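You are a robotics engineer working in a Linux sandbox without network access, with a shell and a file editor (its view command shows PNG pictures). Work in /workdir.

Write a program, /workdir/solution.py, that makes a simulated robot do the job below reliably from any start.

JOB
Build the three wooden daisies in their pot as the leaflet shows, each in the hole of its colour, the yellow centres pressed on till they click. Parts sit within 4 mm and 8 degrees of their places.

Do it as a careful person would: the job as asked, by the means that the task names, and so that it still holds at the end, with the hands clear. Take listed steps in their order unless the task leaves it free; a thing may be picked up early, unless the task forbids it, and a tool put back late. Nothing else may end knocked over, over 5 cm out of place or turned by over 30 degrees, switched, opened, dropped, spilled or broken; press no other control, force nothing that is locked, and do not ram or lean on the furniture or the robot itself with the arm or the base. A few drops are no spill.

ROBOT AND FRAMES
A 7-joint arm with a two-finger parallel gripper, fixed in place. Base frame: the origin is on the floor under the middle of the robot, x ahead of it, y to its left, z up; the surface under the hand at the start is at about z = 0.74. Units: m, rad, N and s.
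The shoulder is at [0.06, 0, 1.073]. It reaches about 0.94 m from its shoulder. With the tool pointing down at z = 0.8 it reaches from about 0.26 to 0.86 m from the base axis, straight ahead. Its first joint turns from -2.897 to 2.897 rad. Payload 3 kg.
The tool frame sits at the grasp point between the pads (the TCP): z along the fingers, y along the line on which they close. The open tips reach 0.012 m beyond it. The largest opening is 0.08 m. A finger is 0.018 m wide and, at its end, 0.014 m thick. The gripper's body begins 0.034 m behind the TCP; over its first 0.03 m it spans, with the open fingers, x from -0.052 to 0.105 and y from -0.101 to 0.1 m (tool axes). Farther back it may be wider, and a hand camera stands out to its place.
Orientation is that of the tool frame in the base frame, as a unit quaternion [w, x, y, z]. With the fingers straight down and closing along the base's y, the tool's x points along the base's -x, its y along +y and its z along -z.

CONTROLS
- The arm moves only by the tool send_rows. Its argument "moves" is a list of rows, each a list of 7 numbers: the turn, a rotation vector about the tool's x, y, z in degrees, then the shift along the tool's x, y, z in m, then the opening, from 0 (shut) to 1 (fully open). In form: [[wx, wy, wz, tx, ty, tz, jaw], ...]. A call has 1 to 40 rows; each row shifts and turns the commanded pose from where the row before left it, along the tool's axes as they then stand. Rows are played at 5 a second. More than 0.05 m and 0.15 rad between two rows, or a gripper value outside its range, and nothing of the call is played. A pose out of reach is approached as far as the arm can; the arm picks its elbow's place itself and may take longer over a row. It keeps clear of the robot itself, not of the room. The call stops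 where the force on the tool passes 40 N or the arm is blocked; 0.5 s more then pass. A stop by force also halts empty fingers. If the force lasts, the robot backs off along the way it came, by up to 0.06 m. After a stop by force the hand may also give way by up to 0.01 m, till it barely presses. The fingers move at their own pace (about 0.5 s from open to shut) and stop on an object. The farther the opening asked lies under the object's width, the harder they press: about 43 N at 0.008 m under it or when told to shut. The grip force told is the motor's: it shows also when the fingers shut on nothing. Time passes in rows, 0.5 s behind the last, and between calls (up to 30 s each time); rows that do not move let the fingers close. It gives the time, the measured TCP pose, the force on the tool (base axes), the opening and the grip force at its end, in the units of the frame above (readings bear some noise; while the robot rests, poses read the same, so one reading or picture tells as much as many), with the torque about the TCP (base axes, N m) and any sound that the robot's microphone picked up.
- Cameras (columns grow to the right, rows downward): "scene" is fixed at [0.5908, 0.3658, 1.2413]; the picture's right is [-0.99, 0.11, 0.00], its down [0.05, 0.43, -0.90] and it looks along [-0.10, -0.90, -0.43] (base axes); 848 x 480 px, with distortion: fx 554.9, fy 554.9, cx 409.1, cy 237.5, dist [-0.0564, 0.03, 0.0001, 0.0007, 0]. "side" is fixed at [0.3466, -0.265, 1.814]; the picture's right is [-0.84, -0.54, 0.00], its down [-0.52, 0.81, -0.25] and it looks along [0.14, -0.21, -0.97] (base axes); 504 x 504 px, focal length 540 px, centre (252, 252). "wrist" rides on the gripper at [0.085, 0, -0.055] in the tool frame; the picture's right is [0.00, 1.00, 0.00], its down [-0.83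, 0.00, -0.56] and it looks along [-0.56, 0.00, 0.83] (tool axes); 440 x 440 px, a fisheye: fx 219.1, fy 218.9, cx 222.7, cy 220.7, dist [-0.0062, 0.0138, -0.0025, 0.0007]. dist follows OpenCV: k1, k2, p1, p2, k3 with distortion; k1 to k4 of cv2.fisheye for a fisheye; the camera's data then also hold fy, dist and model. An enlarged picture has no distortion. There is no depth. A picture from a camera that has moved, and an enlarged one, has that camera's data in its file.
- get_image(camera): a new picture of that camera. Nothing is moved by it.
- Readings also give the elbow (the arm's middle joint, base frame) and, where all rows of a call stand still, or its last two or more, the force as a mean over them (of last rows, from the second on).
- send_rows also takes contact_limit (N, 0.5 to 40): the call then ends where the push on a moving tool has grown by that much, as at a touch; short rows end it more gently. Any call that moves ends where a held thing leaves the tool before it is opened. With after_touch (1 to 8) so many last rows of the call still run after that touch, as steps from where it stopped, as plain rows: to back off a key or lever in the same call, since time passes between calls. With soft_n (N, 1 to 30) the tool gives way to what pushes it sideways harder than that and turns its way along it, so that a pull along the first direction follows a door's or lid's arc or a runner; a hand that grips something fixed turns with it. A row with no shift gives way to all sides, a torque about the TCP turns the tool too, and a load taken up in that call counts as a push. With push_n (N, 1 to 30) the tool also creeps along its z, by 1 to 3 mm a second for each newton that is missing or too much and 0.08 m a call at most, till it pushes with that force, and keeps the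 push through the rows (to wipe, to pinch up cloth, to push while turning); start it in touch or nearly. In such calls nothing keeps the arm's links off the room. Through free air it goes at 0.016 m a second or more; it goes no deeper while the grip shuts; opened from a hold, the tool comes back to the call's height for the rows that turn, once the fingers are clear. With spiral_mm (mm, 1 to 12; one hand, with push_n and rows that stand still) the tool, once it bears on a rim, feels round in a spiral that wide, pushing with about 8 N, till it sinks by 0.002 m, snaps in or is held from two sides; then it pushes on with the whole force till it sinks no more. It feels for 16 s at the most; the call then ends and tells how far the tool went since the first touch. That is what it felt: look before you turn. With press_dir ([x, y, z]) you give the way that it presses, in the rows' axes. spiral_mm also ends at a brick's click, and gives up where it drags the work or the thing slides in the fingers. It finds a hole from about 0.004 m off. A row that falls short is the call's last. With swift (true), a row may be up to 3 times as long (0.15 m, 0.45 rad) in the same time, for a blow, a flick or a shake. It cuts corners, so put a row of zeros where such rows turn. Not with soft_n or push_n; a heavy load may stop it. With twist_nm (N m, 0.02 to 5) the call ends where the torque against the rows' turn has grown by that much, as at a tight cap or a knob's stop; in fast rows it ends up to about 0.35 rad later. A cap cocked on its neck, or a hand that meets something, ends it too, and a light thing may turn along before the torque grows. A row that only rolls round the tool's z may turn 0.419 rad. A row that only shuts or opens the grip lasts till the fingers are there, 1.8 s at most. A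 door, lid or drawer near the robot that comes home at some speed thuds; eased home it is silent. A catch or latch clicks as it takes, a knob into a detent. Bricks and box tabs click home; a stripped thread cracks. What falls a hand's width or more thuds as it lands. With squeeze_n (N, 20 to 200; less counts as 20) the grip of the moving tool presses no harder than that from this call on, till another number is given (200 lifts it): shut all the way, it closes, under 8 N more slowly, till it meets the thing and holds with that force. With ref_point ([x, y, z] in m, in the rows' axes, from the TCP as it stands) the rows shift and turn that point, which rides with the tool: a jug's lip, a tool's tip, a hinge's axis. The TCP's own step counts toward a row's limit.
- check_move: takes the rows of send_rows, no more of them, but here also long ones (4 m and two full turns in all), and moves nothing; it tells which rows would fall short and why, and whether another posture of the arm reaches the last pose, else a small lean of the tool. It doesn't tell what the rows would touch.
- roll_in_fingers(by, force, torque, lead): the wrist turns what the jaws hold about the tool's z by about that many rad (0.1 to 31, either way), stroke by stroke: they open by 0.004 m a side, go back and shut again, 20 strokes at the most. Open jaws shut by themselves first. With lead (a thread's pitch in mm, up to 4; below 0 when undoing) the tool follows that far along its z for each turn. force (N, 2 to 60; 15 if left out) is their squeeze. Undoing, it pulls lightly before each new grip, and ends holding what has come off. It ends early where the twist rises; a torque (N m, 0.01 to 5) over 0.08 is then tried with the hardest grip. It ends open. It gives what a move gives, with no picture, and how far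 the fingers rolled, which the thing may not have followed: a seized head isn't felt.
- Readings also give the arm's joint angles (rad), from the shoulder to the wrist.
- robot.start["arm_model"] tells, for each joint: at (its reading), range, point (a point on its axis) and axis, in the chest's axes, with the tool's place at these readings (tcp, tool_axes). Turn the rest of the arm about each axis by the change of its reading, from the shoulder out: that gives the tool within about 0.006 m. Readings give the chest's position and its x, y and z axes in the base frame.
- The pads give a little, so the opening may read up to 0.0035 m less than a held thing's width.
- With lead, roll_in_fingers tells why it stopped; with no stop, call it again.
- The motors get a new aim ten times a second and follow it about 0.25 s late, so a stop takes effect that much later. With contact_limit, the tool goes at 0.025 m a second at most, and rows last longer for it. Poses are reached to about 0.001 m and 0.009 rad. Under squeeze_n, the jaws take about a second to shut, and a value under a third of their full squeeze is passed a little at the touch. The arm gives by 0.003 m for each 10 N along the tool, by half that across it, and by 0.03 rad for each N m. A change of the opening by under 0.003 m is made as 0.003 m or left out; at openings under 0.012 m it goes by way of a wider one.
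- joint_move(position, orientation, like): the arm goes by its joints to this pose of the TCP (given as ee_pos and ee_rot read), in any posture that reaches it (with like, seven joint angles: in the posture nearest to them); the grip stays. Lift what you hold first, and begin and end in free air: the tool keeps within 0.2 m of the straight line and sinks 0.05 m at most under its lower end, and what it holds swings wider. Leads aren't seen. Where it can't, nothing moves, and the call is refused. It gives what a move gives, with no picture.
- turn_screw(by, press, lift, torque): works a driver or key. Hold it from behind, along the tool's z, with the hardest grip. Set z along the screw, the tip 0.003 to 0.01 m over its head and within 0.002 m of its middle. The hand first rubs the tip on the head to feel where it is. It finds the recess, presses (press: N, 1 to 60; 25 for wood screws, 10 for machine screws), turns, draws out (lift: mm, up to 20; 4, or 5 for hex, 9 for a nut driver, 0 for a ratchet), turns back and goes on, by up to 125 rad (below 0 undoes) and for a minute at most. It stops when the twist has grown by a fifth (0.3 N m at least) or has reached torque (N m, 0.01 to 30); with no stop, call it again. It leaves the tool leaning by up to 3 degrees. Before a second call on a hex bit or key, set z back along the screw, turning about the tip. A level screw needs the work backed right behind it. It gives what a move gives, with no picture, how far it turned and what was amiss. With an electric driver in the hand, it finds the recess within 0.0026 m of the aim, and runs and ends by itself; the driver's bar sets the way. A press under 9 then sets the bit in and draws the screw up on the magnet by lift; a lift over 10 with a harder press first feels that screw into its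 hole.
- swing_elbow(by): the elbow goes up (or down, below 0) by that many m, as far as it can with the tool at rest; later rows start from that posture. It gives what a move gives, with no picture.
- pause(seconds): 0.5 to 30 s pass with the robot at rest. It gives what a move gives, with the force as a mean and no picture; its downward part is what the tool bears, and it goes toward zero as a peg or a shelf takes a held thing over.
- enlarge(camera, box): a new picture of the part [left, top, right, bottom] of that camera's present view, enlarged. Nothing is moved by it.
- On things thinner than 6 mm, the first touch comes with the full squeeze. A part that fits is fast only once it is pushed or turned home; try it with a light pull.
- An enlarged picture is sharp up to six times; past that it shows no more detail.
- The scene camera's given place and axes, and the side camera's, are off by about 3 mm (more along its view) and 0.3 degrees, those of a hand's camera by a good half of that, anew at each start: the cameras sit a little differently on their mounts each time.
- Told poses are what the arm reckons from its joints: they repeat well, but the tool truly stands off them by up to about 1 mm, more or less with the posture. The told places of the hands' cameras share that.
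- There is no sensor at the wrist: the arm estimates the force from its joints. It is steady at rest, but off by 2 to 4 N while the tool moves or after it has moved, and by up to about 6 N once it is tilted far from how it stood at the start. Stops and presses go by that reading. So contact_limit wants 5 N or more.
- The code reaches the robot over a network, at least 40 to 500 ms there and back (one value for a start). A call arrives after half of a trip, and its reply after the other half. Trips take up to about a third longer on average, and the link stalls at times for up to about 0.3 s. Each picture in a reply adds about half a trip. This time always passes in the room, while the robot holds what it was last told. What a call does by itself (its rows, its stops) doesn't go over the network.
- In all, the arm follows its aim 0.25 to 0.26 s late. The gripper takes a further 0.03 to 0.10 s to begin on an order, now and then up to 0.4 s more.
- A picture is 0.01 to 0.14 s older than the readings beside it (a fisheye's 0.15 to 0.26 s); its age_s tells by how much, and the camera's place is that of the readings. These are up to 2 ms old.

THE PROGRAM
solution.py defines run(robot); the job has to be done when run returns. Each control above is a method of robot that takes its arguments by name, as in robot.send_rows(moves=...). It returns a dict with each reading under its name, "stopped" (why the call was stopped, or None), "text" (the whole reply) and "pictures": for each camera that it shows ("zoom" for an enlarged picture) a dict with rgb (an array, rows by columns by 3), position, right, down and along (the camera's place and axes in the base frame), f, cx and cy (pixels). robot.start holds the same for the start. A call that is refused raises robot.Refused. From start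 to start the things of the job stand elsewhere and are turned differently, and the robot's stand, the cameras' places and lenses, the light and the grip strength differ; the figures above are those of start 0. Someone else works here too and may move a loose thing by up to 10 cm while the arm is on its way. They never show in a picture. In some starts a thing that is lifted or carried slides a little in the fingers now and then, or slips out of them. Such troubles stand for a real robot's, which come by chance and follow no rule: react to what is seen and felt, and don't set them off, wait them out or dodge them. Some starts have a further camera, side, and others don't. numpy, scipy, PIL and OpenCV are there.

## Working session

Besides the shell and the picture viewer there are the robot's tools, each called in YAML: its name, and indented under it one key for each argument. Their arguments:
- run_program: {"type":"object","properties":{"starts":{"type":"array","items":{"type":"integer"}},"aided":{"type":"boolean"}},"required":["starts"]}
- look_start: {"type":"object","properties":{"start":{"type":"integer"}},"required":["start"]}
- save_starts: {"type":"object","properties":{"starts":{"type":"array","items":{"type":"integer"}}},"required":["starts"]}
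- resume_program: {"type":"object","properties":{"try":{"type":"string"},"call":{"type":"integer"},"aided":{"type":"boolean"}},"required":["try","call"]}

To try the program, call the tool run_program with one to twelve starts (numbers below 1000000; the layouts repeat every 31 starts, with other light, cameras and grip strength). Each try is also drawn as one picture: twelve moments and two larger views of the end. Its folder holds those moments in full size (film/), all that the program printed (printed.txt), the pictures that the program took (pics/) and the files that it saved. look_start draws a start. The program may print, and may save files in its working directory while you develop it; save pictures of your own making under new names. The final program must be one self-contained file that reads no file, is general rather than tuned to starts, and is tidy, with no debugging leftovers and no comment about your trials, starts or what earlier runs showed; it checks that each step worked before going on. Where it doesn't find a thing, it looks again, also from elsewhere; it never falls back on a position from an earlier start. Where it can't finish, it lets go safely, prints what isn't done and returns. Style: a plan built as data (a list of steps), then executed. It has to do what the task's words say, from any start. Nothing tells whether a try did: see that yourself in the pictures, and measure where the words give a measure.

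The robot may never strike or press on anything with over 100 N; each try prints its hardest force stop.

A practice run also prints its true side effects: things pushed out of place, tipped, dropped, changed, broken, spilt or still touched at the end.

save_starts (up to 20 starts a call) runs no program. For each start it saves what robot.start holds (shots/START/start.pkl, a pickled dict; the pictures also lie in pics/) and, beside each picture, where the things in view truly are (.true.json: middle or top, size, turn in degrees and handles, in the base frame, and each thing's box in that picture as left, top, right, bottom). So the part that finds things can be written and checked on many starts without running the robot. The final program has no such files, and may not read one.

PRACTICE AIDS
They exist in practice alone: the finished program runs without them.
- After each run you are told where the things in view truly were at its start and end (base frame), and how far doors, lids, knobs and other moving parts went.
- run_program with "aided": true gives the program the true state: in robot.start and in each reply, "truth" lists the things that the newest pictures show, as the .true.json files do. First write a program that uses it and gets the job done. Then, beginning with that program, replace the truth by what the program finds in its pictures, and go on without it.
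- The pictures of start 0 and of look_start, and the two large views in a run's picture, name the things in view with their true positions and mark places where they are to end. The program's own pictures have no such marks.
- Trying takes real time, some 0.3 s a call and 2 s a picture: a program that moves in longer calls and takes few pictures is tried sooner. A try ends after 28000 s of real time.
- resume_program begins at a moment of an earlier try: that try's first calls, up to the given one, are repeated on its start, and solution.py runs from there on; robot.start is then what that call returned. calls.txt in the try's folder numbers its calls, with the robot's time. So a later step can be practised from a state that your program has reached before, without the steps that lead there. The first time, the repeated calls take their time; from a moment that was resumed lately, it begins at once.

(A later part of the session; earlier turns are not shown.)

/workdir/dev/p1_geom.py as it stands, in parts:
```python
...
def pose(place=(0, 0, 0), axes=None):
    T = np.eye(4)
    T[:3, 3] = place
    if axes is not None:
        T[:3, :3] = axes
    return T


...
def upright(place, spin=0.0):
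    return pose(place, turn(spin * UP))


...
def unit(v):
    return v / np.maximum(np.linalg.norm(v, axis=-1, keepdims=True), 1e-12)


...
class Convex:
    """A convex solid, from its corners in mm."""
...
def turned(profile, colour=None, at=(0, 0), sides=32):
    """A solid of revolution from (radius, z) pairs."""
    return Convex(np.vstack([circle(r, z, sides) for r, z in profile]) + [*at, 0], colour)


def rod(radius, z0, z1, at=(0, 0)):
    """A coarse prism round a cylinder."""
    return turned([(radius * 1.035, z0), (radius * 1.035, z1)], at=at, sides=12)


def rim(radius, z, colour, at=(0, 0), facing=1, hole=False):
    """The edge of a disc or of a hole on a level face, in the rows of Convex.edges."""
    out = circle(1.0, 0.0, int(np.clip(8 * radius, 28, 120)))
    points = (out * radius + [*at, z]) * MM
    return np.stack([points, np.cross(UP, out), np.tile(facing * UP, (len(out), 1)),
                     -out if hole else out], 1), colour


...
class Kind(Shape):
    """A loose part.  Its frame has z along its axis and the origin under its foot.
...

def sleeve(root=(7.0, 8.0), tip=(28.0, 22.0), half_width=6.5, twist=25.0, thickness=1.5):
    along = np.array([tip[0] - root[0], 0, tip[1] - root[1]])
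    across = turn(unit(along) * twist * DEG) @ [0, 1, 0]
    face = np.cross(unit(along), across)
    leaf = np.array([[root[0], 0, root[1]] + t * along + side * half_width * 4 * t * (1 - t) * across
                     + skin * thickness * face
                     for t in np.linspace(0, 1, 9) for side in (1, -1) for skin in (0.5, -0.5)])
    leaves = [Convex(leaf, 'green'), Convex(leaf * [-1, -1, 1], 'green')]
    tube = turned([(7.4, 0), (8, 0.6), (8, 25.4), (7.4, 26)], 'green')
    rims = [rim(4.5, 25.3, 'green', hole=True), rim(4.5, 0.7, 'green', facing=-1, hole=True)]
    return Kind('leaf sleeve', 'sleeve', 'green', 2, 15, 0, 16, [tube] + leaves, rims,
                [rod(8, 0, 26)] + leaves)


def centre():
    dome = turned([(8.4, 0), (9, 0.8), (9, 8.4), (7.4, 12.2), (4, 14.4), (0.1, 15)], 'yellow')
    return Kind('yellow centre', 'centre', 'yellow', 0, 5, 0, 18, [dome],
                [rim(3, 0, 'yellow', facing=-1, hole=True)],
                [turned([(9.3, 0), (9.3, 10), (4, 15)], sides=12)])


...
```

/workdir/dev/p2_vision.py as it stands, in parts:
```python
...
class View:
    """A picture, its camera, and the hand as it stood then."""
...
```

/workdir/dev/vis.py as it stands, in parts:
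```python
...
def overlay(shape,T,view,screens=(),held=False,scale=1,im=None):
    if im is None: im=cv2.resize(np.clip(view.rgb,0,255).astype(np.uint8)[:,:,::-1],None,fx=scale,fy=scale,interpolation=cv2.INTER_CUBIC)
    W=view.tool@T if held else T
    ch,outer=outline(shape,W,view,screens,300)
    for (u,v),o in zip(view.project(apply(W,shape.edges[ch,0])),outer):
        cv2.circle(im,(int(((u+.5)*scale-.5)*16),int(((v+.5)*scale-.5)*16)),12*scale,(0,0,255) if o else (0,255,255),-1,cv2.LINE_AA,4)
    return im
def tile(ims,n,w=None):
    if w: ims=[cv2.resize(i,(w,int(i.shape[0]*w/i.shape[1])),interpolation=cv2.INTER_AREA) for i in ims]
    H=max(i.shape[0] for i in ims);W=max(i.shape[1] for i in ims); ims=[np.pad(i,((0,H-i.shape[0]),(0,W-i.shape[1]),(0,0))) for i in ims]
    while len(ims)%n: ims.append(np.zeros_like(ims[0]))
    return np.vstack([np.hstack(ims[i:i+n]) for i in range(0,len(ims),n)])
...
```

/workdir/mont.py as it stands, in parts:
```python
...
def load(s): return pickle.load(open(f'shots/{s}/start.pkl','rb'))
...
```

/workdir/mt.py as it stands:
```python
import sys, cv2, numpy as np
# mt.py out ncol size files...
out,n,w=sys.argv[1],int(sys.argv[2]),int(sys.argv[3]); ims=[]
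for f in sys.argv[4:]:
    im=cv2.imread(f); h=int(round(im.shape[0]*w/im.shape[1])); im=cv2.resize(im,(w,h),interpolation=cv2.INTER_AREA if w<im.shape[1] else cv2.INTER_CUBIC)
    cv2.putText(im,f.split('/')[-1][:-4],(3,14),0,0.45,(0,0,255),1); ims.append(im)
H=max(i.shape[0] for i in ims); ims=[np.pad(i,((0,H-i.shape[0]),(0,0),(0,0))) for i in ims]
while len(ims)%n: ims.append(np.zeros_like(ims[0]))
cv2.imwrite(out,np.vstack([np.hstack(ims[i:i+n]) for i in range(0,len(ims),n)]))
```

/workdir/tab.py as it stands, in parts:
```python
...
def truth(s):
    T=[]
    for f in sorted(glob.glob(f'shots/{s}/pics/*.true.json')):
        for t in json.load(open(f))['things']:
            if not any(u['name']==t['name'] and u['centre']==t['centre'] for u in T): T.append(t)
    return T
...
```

```bash
cd /workdir; ls runs/006_start1 runs/008_start1 | head -80; cat tab.py; python3 mt.py /tmp/a.png 2 848 start0/pics/000_scene.png start0/pics/000_wrist.png; python3 -c "
from tab import truth
import json
for t in truth(0): print(t) if not isinstance(t,str) else print(t, truth(0)[t])
" | cut -c1-420 | head -30
```

```text
runs/006_start1:
calls.txt
film
film.png
pics
printed.txt
solution.py
views.pkl

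runs/008_start1:
0_after.png
0_g.png
0_h.png
0_pre.png
0_s.png
0_w.png
1_after.png
1_g.png
1_h.png
1_pre.png
1_s.png
1_w.png
2_after.png
2_g.png
2_h.png
2_pre.png
2_s.png
2_w.png
3_after.png
3_g.png
3_h.png
3_pre.png
3_s.png
3_w.png
4_after.png
4_g.png
4_h.png
4_pre.png
4_s.png
4_w.png
calls.txt
film
film.png
pics
printed.txt
solution.py
views.pkl
import pickle, numpy as np, json, glob, sys
def truth(s):
    T=[]
    for f in sorted(glob.glob(f'shots/{s}/pics/*.true.json')):
        for t in json.load(open(f))['things']:
            if not any(u['name']==t['name'] and u['centre']==t['centre'] for u in T): T.append(t)
    return T
if __name__=='__main__':
  for s in list(range(20))+[31,32,33]:
    T=truth(s)
    b=[t for t in T if t['name']=='medium stem'][0]
    a=np.radians(b['yaw']); R=np.array([[np.cos(a),np.sin(a)],[-np.sin(a),np.cos(a)]])
    o=np.array(b['centre'][:2])-R.T@np.array([-.22,.1])
    print('-',s,'board',o.round(3),b['yaw'],end=': ')
    out=[]
    for t in sorted(T,key=lambda t:t['name']):
        if 'board' in t['name']: continue
        p=R@(np.array(t['centre'][:2])-o)
        n=''.join(w[:2] for w in t['name'].split())
        if ('stem' in t['name'] or 'small' in t['name'] or 'pot' in t['name']) and t['tilt']==0 and t['yaw']==b['yaw'] and s not in (5,18): continue
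        out.append(f"{n}({p[0]*1000:.0f},{p[1]*1000:.0f},{(t['foot_top_z'][0]-.74)*1000:.0f} y{(t['yaw']-b['yaw']+180)%360-180:.0f}"+(f" TILT{t['tilt']}" if t['tilt'] else '')+f" r{np.hypot(t['centre'][0]-.06,t['centre'][1])*100:.0f})")
    print(' '.join(out))
{'name': 'short stem', 'centre': [0.651, -0.481, 0.804], 'size': [0.008, 0.008, 0.102], 'yaw': -135.0, 'tilt': 0, 'foot_top_z': [0.753, 0.855], 'box': [320, 232, 327, 276]}
{'name': 'leaf sleeve', 'centre': [0.623, -0.452, 0.762], 'size': [0.056, 0.015, 0.026], 'yaw': 70.0, 'tilt': 0, 'foot_top_z': [0.749, 0.775], 'box': [333, 276, 349, 296]}
{'name': 'large blue bloom', 'centre': [0.602, -0.562, 0.756], 'size': [0.054, 0.051, 0.014], 'yaw': -152.0, 'tilt': 0, 'foot_top_z': [0.749, 0.763], 'box': [338, 250, 367, 267]}
{'name': 'medium stem', 'centre': [0.7, -0.431, 0.818], 'size': [0.008, 0.008, 0.13], 'yaw': -135.0, 'tilt': 0, 'foot_top_z': [0.753, 0.883], 'box': [286, 230, 296, 292]}
{'name': 'leaf sleeve', 'centre': [0.56, -0.44, 0.762], 'size': [0.056, 0.015, 0.026], 'yaw': 81.0, 'tilt': 0, 'foot_top_z': [0.749, 0.775], 'box': [373, 278, 384, 298]}
{'name': 'large pink bloom', 'centre': [0.224, -0.735, 0.756], 'size': [0.054, 0.051, 0.014], 'yaw': -83.0, 'tilt': 0, 'foot_top_z': [0.749, 0.763], 'box': [510, 208, 534, 220]}
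{'name': 'small white bloom', 'centre': [0.35, -0.619, 0.759], 'size': [0.036, 0.036, 0.008], 'yaw': -135.0, 'tilt': 0, 'foot_top_z': [0.755, 0.763], 'box': [469, 234, 487, 245]}
{'name': 'long stem', 'centre': [0.75, -0.382, 0.833], 'size': [0.008, 0.008, 0.16], 'yaw': -135.0, 'tilt': 0, 'foot_top_z': [0.753, 0.913], 'box': [246, 226, 262, 311]}
{'name': 'leaf sleeve', 'centre': [0.807, -0.347, 0.762], 'size': [0.056, 0.015, 0.026], 'yaw': -148.0, 'tilt': 0, 'foot_top_z': [0.749, 0.775], 'box': [199, 319, 235, 339]}
{'name': 'large white bloom', 'centre': [0.325, -0.828, 0.756], 'size': [0.054, 0.051, 0.014], 'yaw': -176.0, 'tilt': 0, 'foot_top_z': [0.749, 0.763], 'box': [459, 195, 481, 206]}
{'name': 'small pink bloom', 'centre': [0.29, -0.679, 0.759], 'size': [0.036, 0.036, 0.008], 'yaw': -135.0, 'tilt': 0, 'foot_top_z': [0.755, 0.763], 'box': [491, 220, 508, 231]}
{'name': 'daisy centre', 'centre': [0.502, -0.332, 0.756], 'size': [0.018, 0.017, 0.015], 'yaw': -135.0, 'tilt': 0, 'foot_top_z': [0.749, 0.764], 'box': [414, 321, 426, 334]}
{'name': 'daisy centre', 'centre': [0.552, -0.283, 0.756], 'size': [0.018, 0.017, 0.015], 'yaw': -135.0, 'tilt': 0, 'foot_top_z': [0.749, 0.764], 'box': [384, 342, 397, 356]}
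{'name': 'daisy centre', 'centre': [0.463, -0.153, 0.747], 'size': [0.018, 0.017, 0.015], 'yaw': -117.0, 'tilt': 0, 'foot_top_z': [0.74, 0.755], 'box': [462, 405, 476, 422]}
{'name': 'daisy pot', 'centre': [0.46, -0.502, 0.777], 'size': [0.132, 0.132, 0.056], 'yaw': -135.0, 'tilt': 0, 'foot_top_z': [0.749, 0.805], 'box': [395, 232, 471, 291]}
{'name': 'daisy work board', 'centre': [0.474, -0.516, 0.756], 'size': [0.82, 0.34, 0.033], 'yaw': -135.0, 'tilt': 0, 'foot_top_z': [0.74, 0.773], 'box': [168, 190, 599, 456]}
```

View /tmp/a.png

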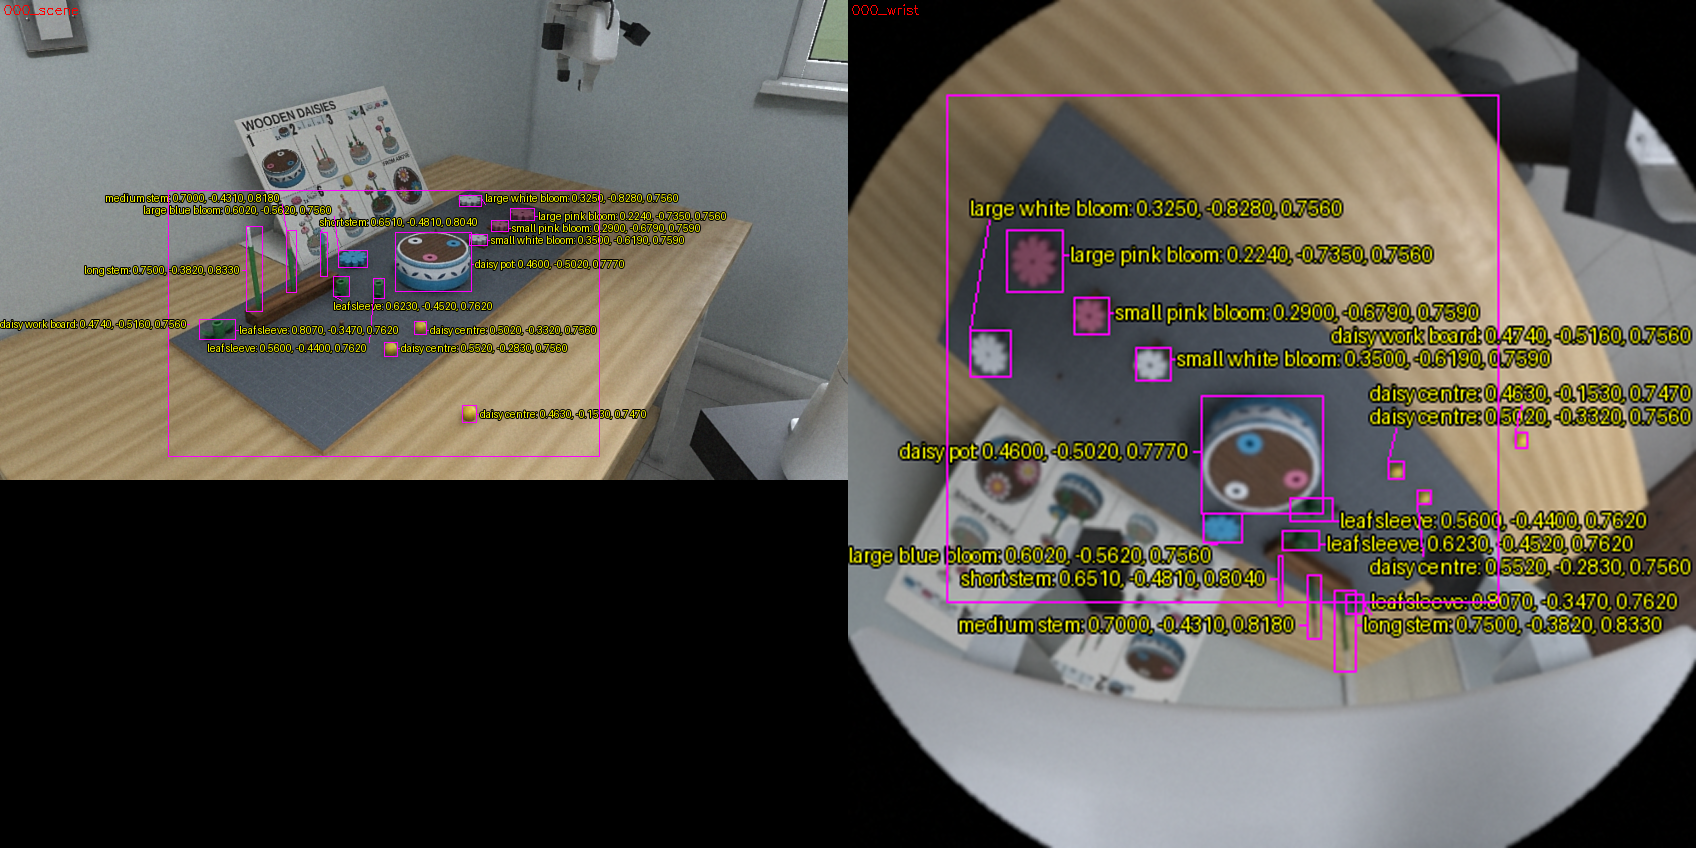

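```bash
cd /workdir; cat > /tmp/t2.py <<'E'
for f in ('p1_geom','p2_vision','vis'): exec(open(f'/workdir/dev/{f}.py').read())
v=pickle.load(open('runs/006_start1/views.pkl','rb')); w=pickle.load(open('runs/008_start1/views.pkl','rb'))
print(list(v)); print(list(w))
ims=[]
def gam(im): return (255*(im/255.)**.6).astype(np.uint8)
for d,n in ((v,'sleeve'),(v,'sleeve_s'),(v,'sl1'),(v,'sl4'),(v,'sl8'),(w,'0_pre'),(w,'0_g'),(w,'0_h'),(w,'0_s'),(w,'0_after'),(w,'1_pre'),(w,'1_g')):
    ims.append(gam(d[n]['rgb'][:,:,::-1])); print(n,d[n]['rgb'].shape,d[n]['position'],d[n]['along'])
cv2.imwrite('/tmp/a.png',tile(ims,4,440))
E
python3 /tmp/t2.py; python3 -c "
from tab import truth
for t in truth(1):
    if 'sleeve' in t['name']: print(t)"
```

```text
['pot', 'holew', 'holep', 'holeb', 'centre', 'centre_s', 'lying', 'lying_a', 'lying_b', 'lying_c', 'sleeve', 'sleeve_s', 'small', 'small_s', 'large', 'large_s', 'short stem', 'sl1', 'medium stem', 'sl4', 'long stem', 'sl8', 'rack', 'potS']
['0_pre', '0_g', '0_h', '0_w', '0_s', '0_after', '1_pre', '1_g', '1_h', '1_w', '1_s', '1_after', '2_pre', '2_g', '2_h', '2_w', '2_s', '2_after', '3_pre', '3_g', '3_h', '3_w', '3_s', '3_after', '4_pre', '4_g', '4_h', '4_w', '4_s', '4_after']
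sleeve (440, 440, 3) [0.6909 0.3238 0.9616] [-0.003   0.0011 -1.    ]
sleeve_s (440, 440, 3) [0.5614 0.3593 0.9617] [ 0.5447 -0.14   -0.8268]
sl1 (482, 848, 3) [0.208  0.6963 1.2714] [ 0.525  -0.6856 -0.5043]
sl4 (482, 848, 3) [0.208  0.6963 1.2714] [ 0.525  -0.6856 -0.5043]
sl8 (482, 848, 3) [0.208  0.6963 1.2714] [ 0.525  -0.6856 -0.5043]
0_pre (440, 440, 3) [0.6676 0.2434 0.8523] [ 0.1402  0.5434 -0.8276]
0_g (440, 440, 3) [0.6693 0.243  0.8222] [ 0.1401  0.5436 -0.8276]
0_h (440, 440, 3) [0.6675 0.2433 0.8576] [ 0.1402  0.5436 -0.8276]
0_s (482, 848, 3) [0.208  0.6963 1.2714] [ 0.525  -0.6856 -0.5043]
0_after (482, 848, 3) [0.208  0.6963 1.2714] [ 0.525  -0.6856 -0.5043]
1_pre (440, 440, 3) [0.7664 0.1441 0.8511] [ 0.2085 -0.5172 -0.8301]
1_g (440, 440, 3) [0.7653 0.1427 0.838 ] [ 0.2306 -0.5152 -0.8254]
{'name': 'leaf sleeve', 'centre': [0.799, 0.064, 0.762], 'size': [0.056, 0.015, 0.026], 'yaw': -68.0, 'tilt': 0, 'foot_top_z': [0.749, 0.775], 'box': [360, 231, 372, 249]}
{'name': 'leaf sleeve', 'centre': [0.759, 0.287, 0.762], 'size': [0.056, 0.015, 0.026], 'yaw': -100.0, 'tilt': 0, 'foot_top_z': [0.749, 0.775], 'box': [280, 292, 309, 311]}
{'name': 'leaf sleeve', 'centre': [0.691, 0.325, 0.762], 'size': [0.056, 0.015, 0.026], 'yaw': -105.0, 'tilt': 0, 'foot_top_z': [0.749, 0.775], 'box': [289, 320, 322, 341]}
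```

View /tmp/a.png

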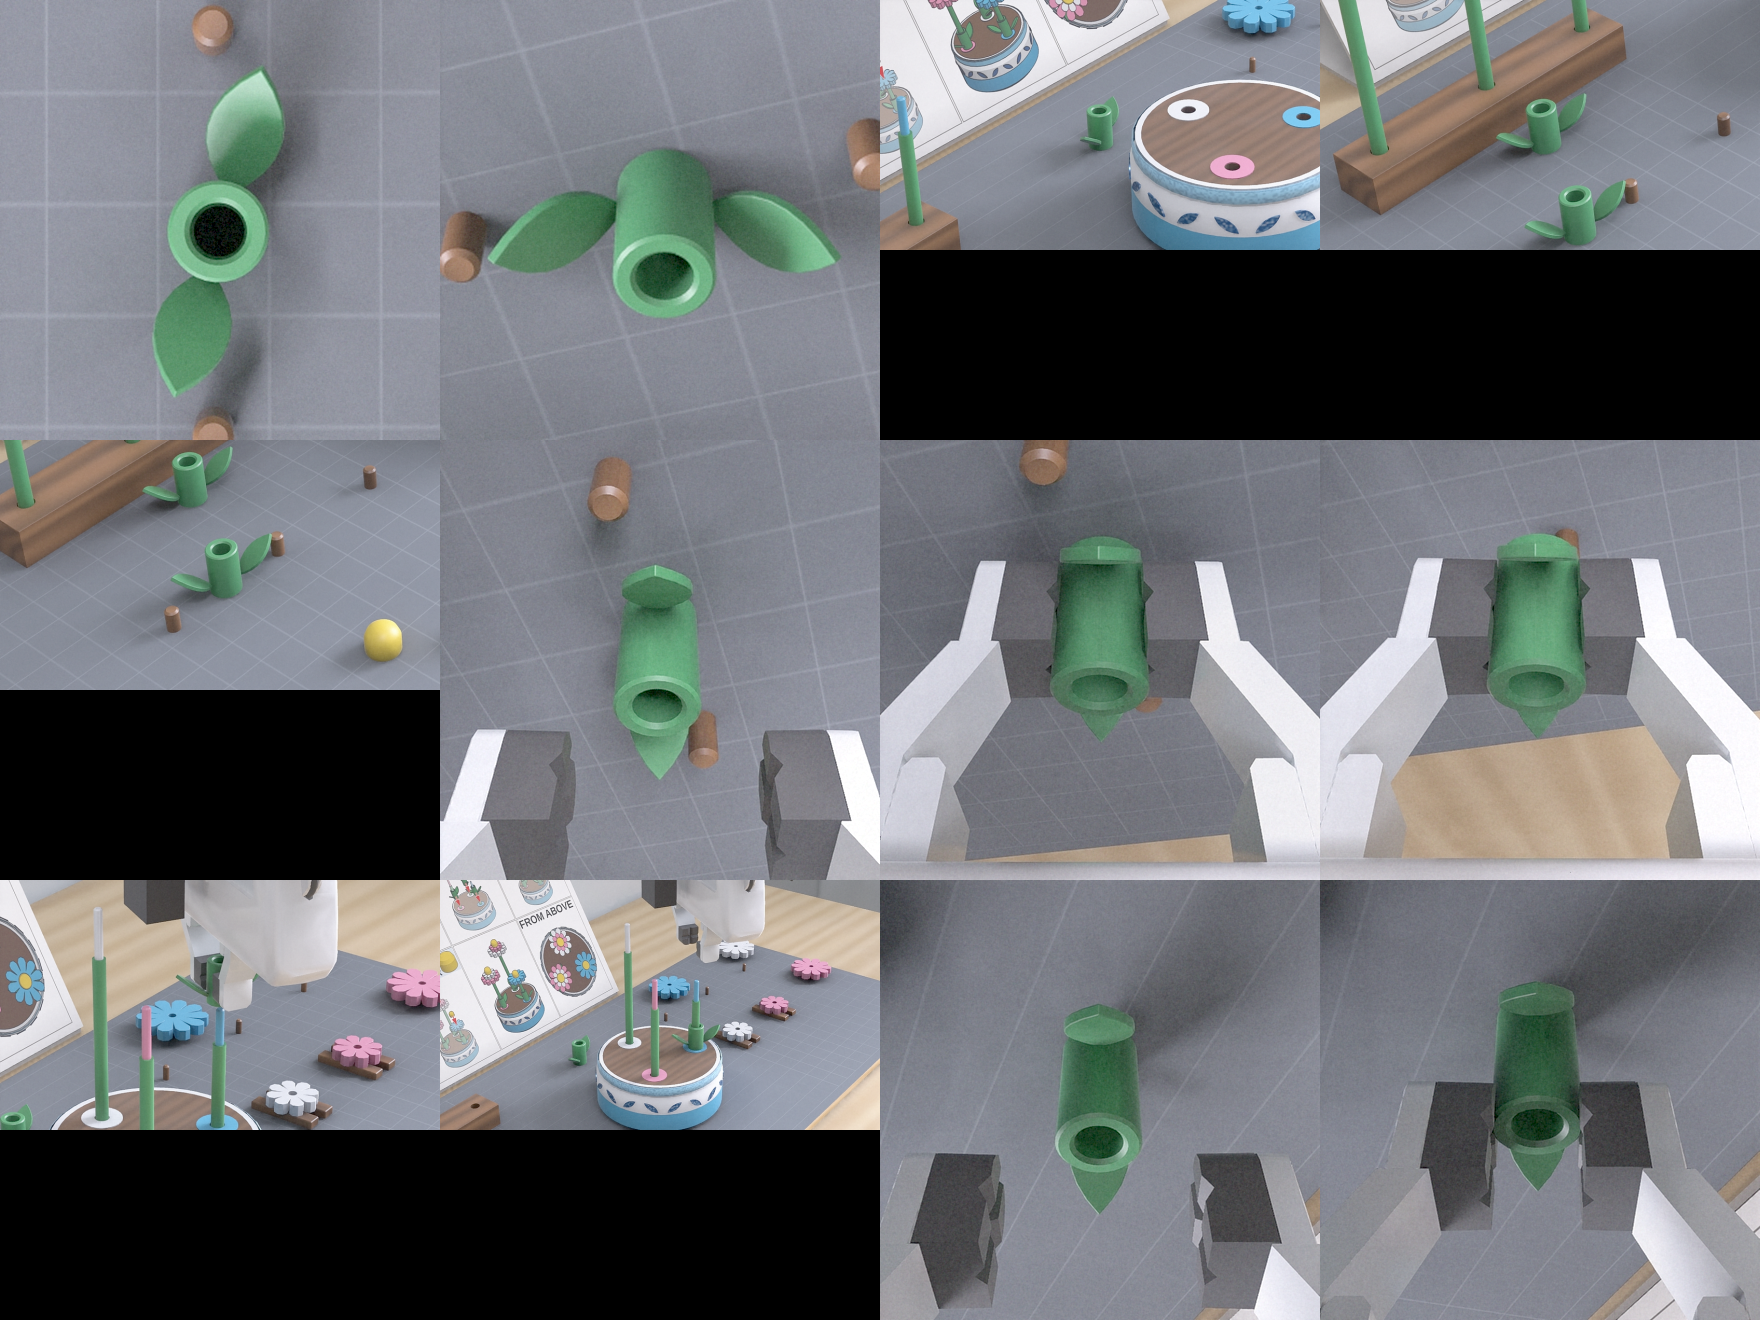

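```bash
cd /workdir; cat > /tmp/t3.py <<'E'
for f in ('p1_geom','p2_vision','vis'): exec(open(f'/workdir/dev/{f}.py').read())
v=pickle.load(open('runs/006_start1/views.pkl','rb')); w=pickle.load(open('runs/008_start1/views.pkl','rb'))
def mk(rx,rz,tx,tz,hw,th,R,ch,hole,pw):
    along = np.array([tx - rx, 0, tz - rz]); across=np.array([0,1,0.]); face = np.cross(unit(along), across)
    leaf = np.array([[rx, 0, rz] + t * along + side * hw * np.sin(np.pi*t)**pw * across + skin * th * face
                     for t in np.linspace(0, 1, 11)[:] for side in (1, -1) for skin in (0.5, -0.5)]).real
    leaves = [Convex(leaf, 'green'), Convex(leaf * [-1, -1, 1], 'green')]
    tube = turned([(R-ch, 0), (R, ch), (R, 26-ch), (R-ch, 26)], 'green')
    rims = [rim(hole, 25.3, 'green', hole=True), rim(hole, 0.7, 'green', facing=-1, hole=True)]
    return Kind('leaf sleeve', 'sleeve', 'green', 2, 15, 0, 16, [tube] + leaves, rims,[rod(8, 0, 26)] + leaves)
def VW(d):
    return View(d,tool=pose(d['ee_pos'],d['R']),opening=d['opening']) if 'R' in d else View(d)
A=upright((.691,.325,.749),-105*DEG)
data=[[View(v['sleeve']),A],[View(v['sleeve_s']),A],[View(v['sl8']),A],[VW(w['0_pre']),A],[VW(w['1_pre']),upright((.799,.064,.749),-68*DEG)],[View(v['sl4']),upright((.759,.287,.749),-100*DEG)]]
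def sc(p,upd=False):
    k=mk(*p); tot=0
    for d in data:
        T,s=fit(k,d[1],[d[0]],(2,2,2,.5,.5,3),reach=(5 if upd==2 else 1.2)*MM,most=400); tot+=s
        if upd: d[1]=T
    return tot/len(data)
p=np.array([6,5,27.5,19,7,2.4,8,.6,4.5,1.]); sc(p,2); best=sc(p,1); print(best)
st=np.array([1,1,.5,1,.3,.3,.1,.2,.15,.1])
for it in range(6):
    for i in range(len(p)):
        for sg in (1,-1):
            while True:
                q=p.copy(); q[i]+=sg*st[i]; s=sc(q)
                if s>best+1e-4: p,best=q,s
                else: break
    best=sc(p,1); print(p,best,flush=True)
    if it%2: st/=2
k=mk(*p); cv2.imwrite('/tmp/a.png',tile([overlay(k,T,V,scale=1) for V,T in data],3,600))
for V,T in data: print(ps(T))
E
python3 /tmp/t3.py
```

```text
0.4751913318749101
[ 7.    5.   26.5  21.    6.4   2.1   7.8   0.4   4.35  0.9 ] 0.6319829122396206
[ 7.   5.  27.  21.   6.4  1.8  7.9  0.4  4.5  0.9] 0.6793867506072506
[ 7.    5.   27.25 21.    6.4   1.8   7.95  0.4   4.5   0.9 ] 0.6856098066968261
[ 7.    5.   27.25 21.    6.4   1.8   7.95  0.4   4.5   0.9 ] 0.6857337808973792
[ 7.      5.     27.25   21.      6.4     1.8     7.95    0.4     4.4625  0.875 ] 0.6875460310551494
[ 7.     5.    27.25  21.     6.4    1.8    7.95   0.4    4.5    0.875] 0.6878708875929305
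[690.51 323.74 751.26] lean 0.5 spin -104.9
[691.72 324.6  752.22] lean 0.4 spin -104.7
[690.31 325.82 748.78] lean 0.6 spin -105.2
[691.89 325.62 750.94] lean 0.3 spin -104.7
[798.99  62.42 750.24] lean 0.8 spin -67.7
[758.87 287.55 747.94] lean 0.5 spin -99.6
```

View /tmp/a.png

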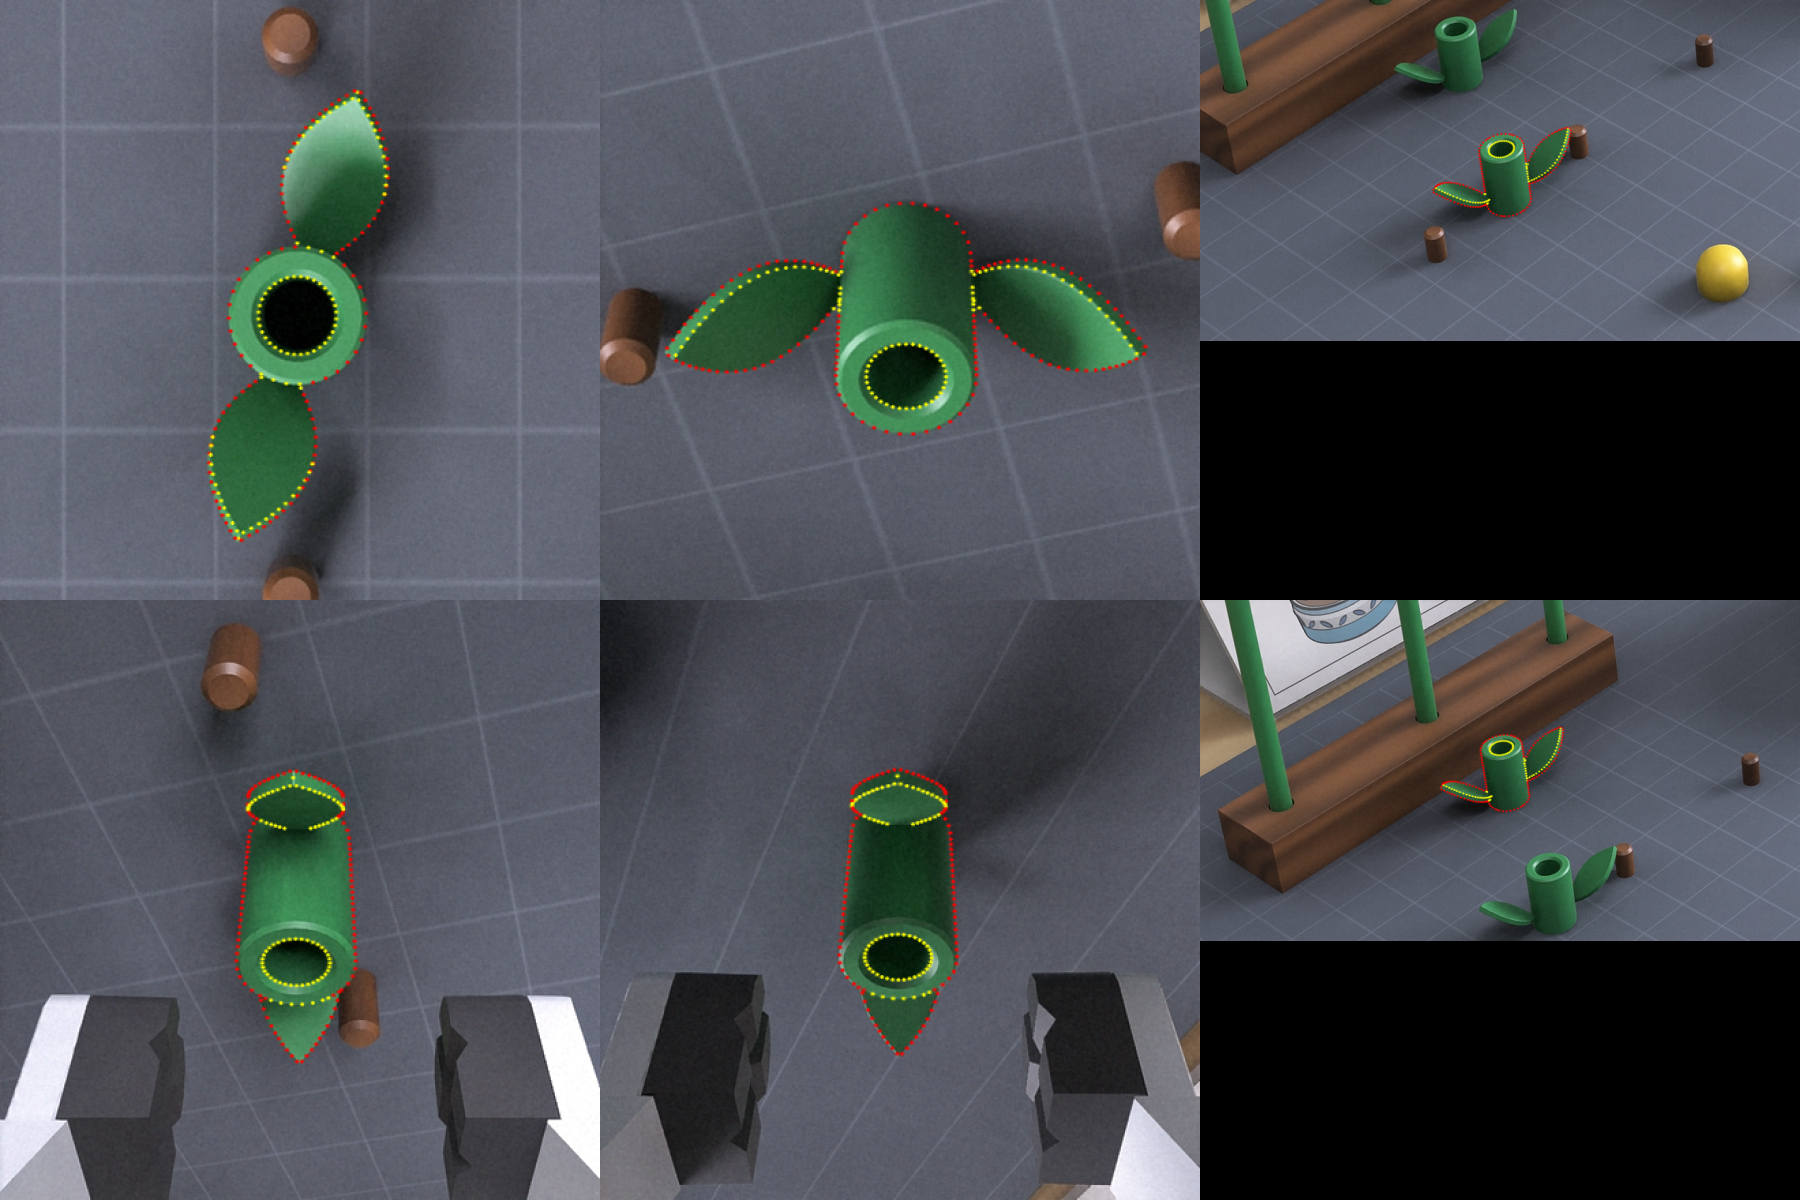

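```bash
cd /workdir; python3 - <<'E'
s=open('dev/p1_geom.py').read()
a=s.index('def sleeve('); b=s.index('def centre()')
s=s[:a]+'''def sleeve():
    root, along = np.array([7.0, 0, 5.0]), np.array([20.3, 0, 16.0])
    across, face = np.array([0, 6.4, 0]), 0.9 * np.cross(unit(along), [0, 1, 0])
    leaf = np.array([root + t * along + side * abs(np.sin(np.pi * t)) ** 0.87 * across + skin * face
                     for t in np.linspace(0, 1, 11) for side in (1, -1) for skin in (1, -1)])
    leaves = [Convex(leaf, 'green'), Convex(leaf * [-1, -1, 1], 'green')]
    tube = turned([(7.6, 0), (8, 0.4), (8, 25.6), (7.6, 26)], 'green')
    rims = [rim(4.5, 25.3, 'green', hole=True), rim(4.5, 0.7, 'green', facing=-1, hole=True)]
    return Kind('leaf sleeve', 'sleeve', 'green', 2, 15, 0, 16, [tube] + leaves, rims,
                [rod(8, 0, 26)] + leaves)


'''+s[b:]
open('dev/p1_geom.py','w').write(s)
E
cat > /tmp/t4.py <<'E'
for f in ('p1_geom','p2_vision','vis'): exec(open(f'/workdir/dev/{f}.py').read())
v=pickle.load(open('runs/006_start1/views.pkl','rb')); w=pickle.load(open('runs/008_start1/views.pkl','rb')); u=pickle.load(open('runs/007_start1/views.pkl','rb'))
def gam(im): return (255*(im/255.)**.7).astype(np.uint8)
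ims=[gam(d[n]['rgb'][:,:,::-1]) for d,n in ((v,'centre'),(v,'centre_s'),(v,'lying'),(v,'lying_a'),(v,'lying_b'),(v,'lying_c'),(w,'4_pre'),(w,'4_g'),(w,'4_w'),(w,'2_pre'),(w,'2_g'),(w,'2_w'),(w,'3_g'),(w,'3_w'),(u,'long_h'),(u,'long_w'))]
cv2.imwrite('/tmp/a.png',tile(ims,4,440))
cv2.imwrite('/tmp/b.png',tile([gam(d[n]['rgb'][:,:,::-1]) for d,n in ((w,'2_s'),(w,'4_s'),(u,'long_s'),(v,'long stem'))],2))
E
python3 /tmp/t4.py
```

```text
(no output)
```

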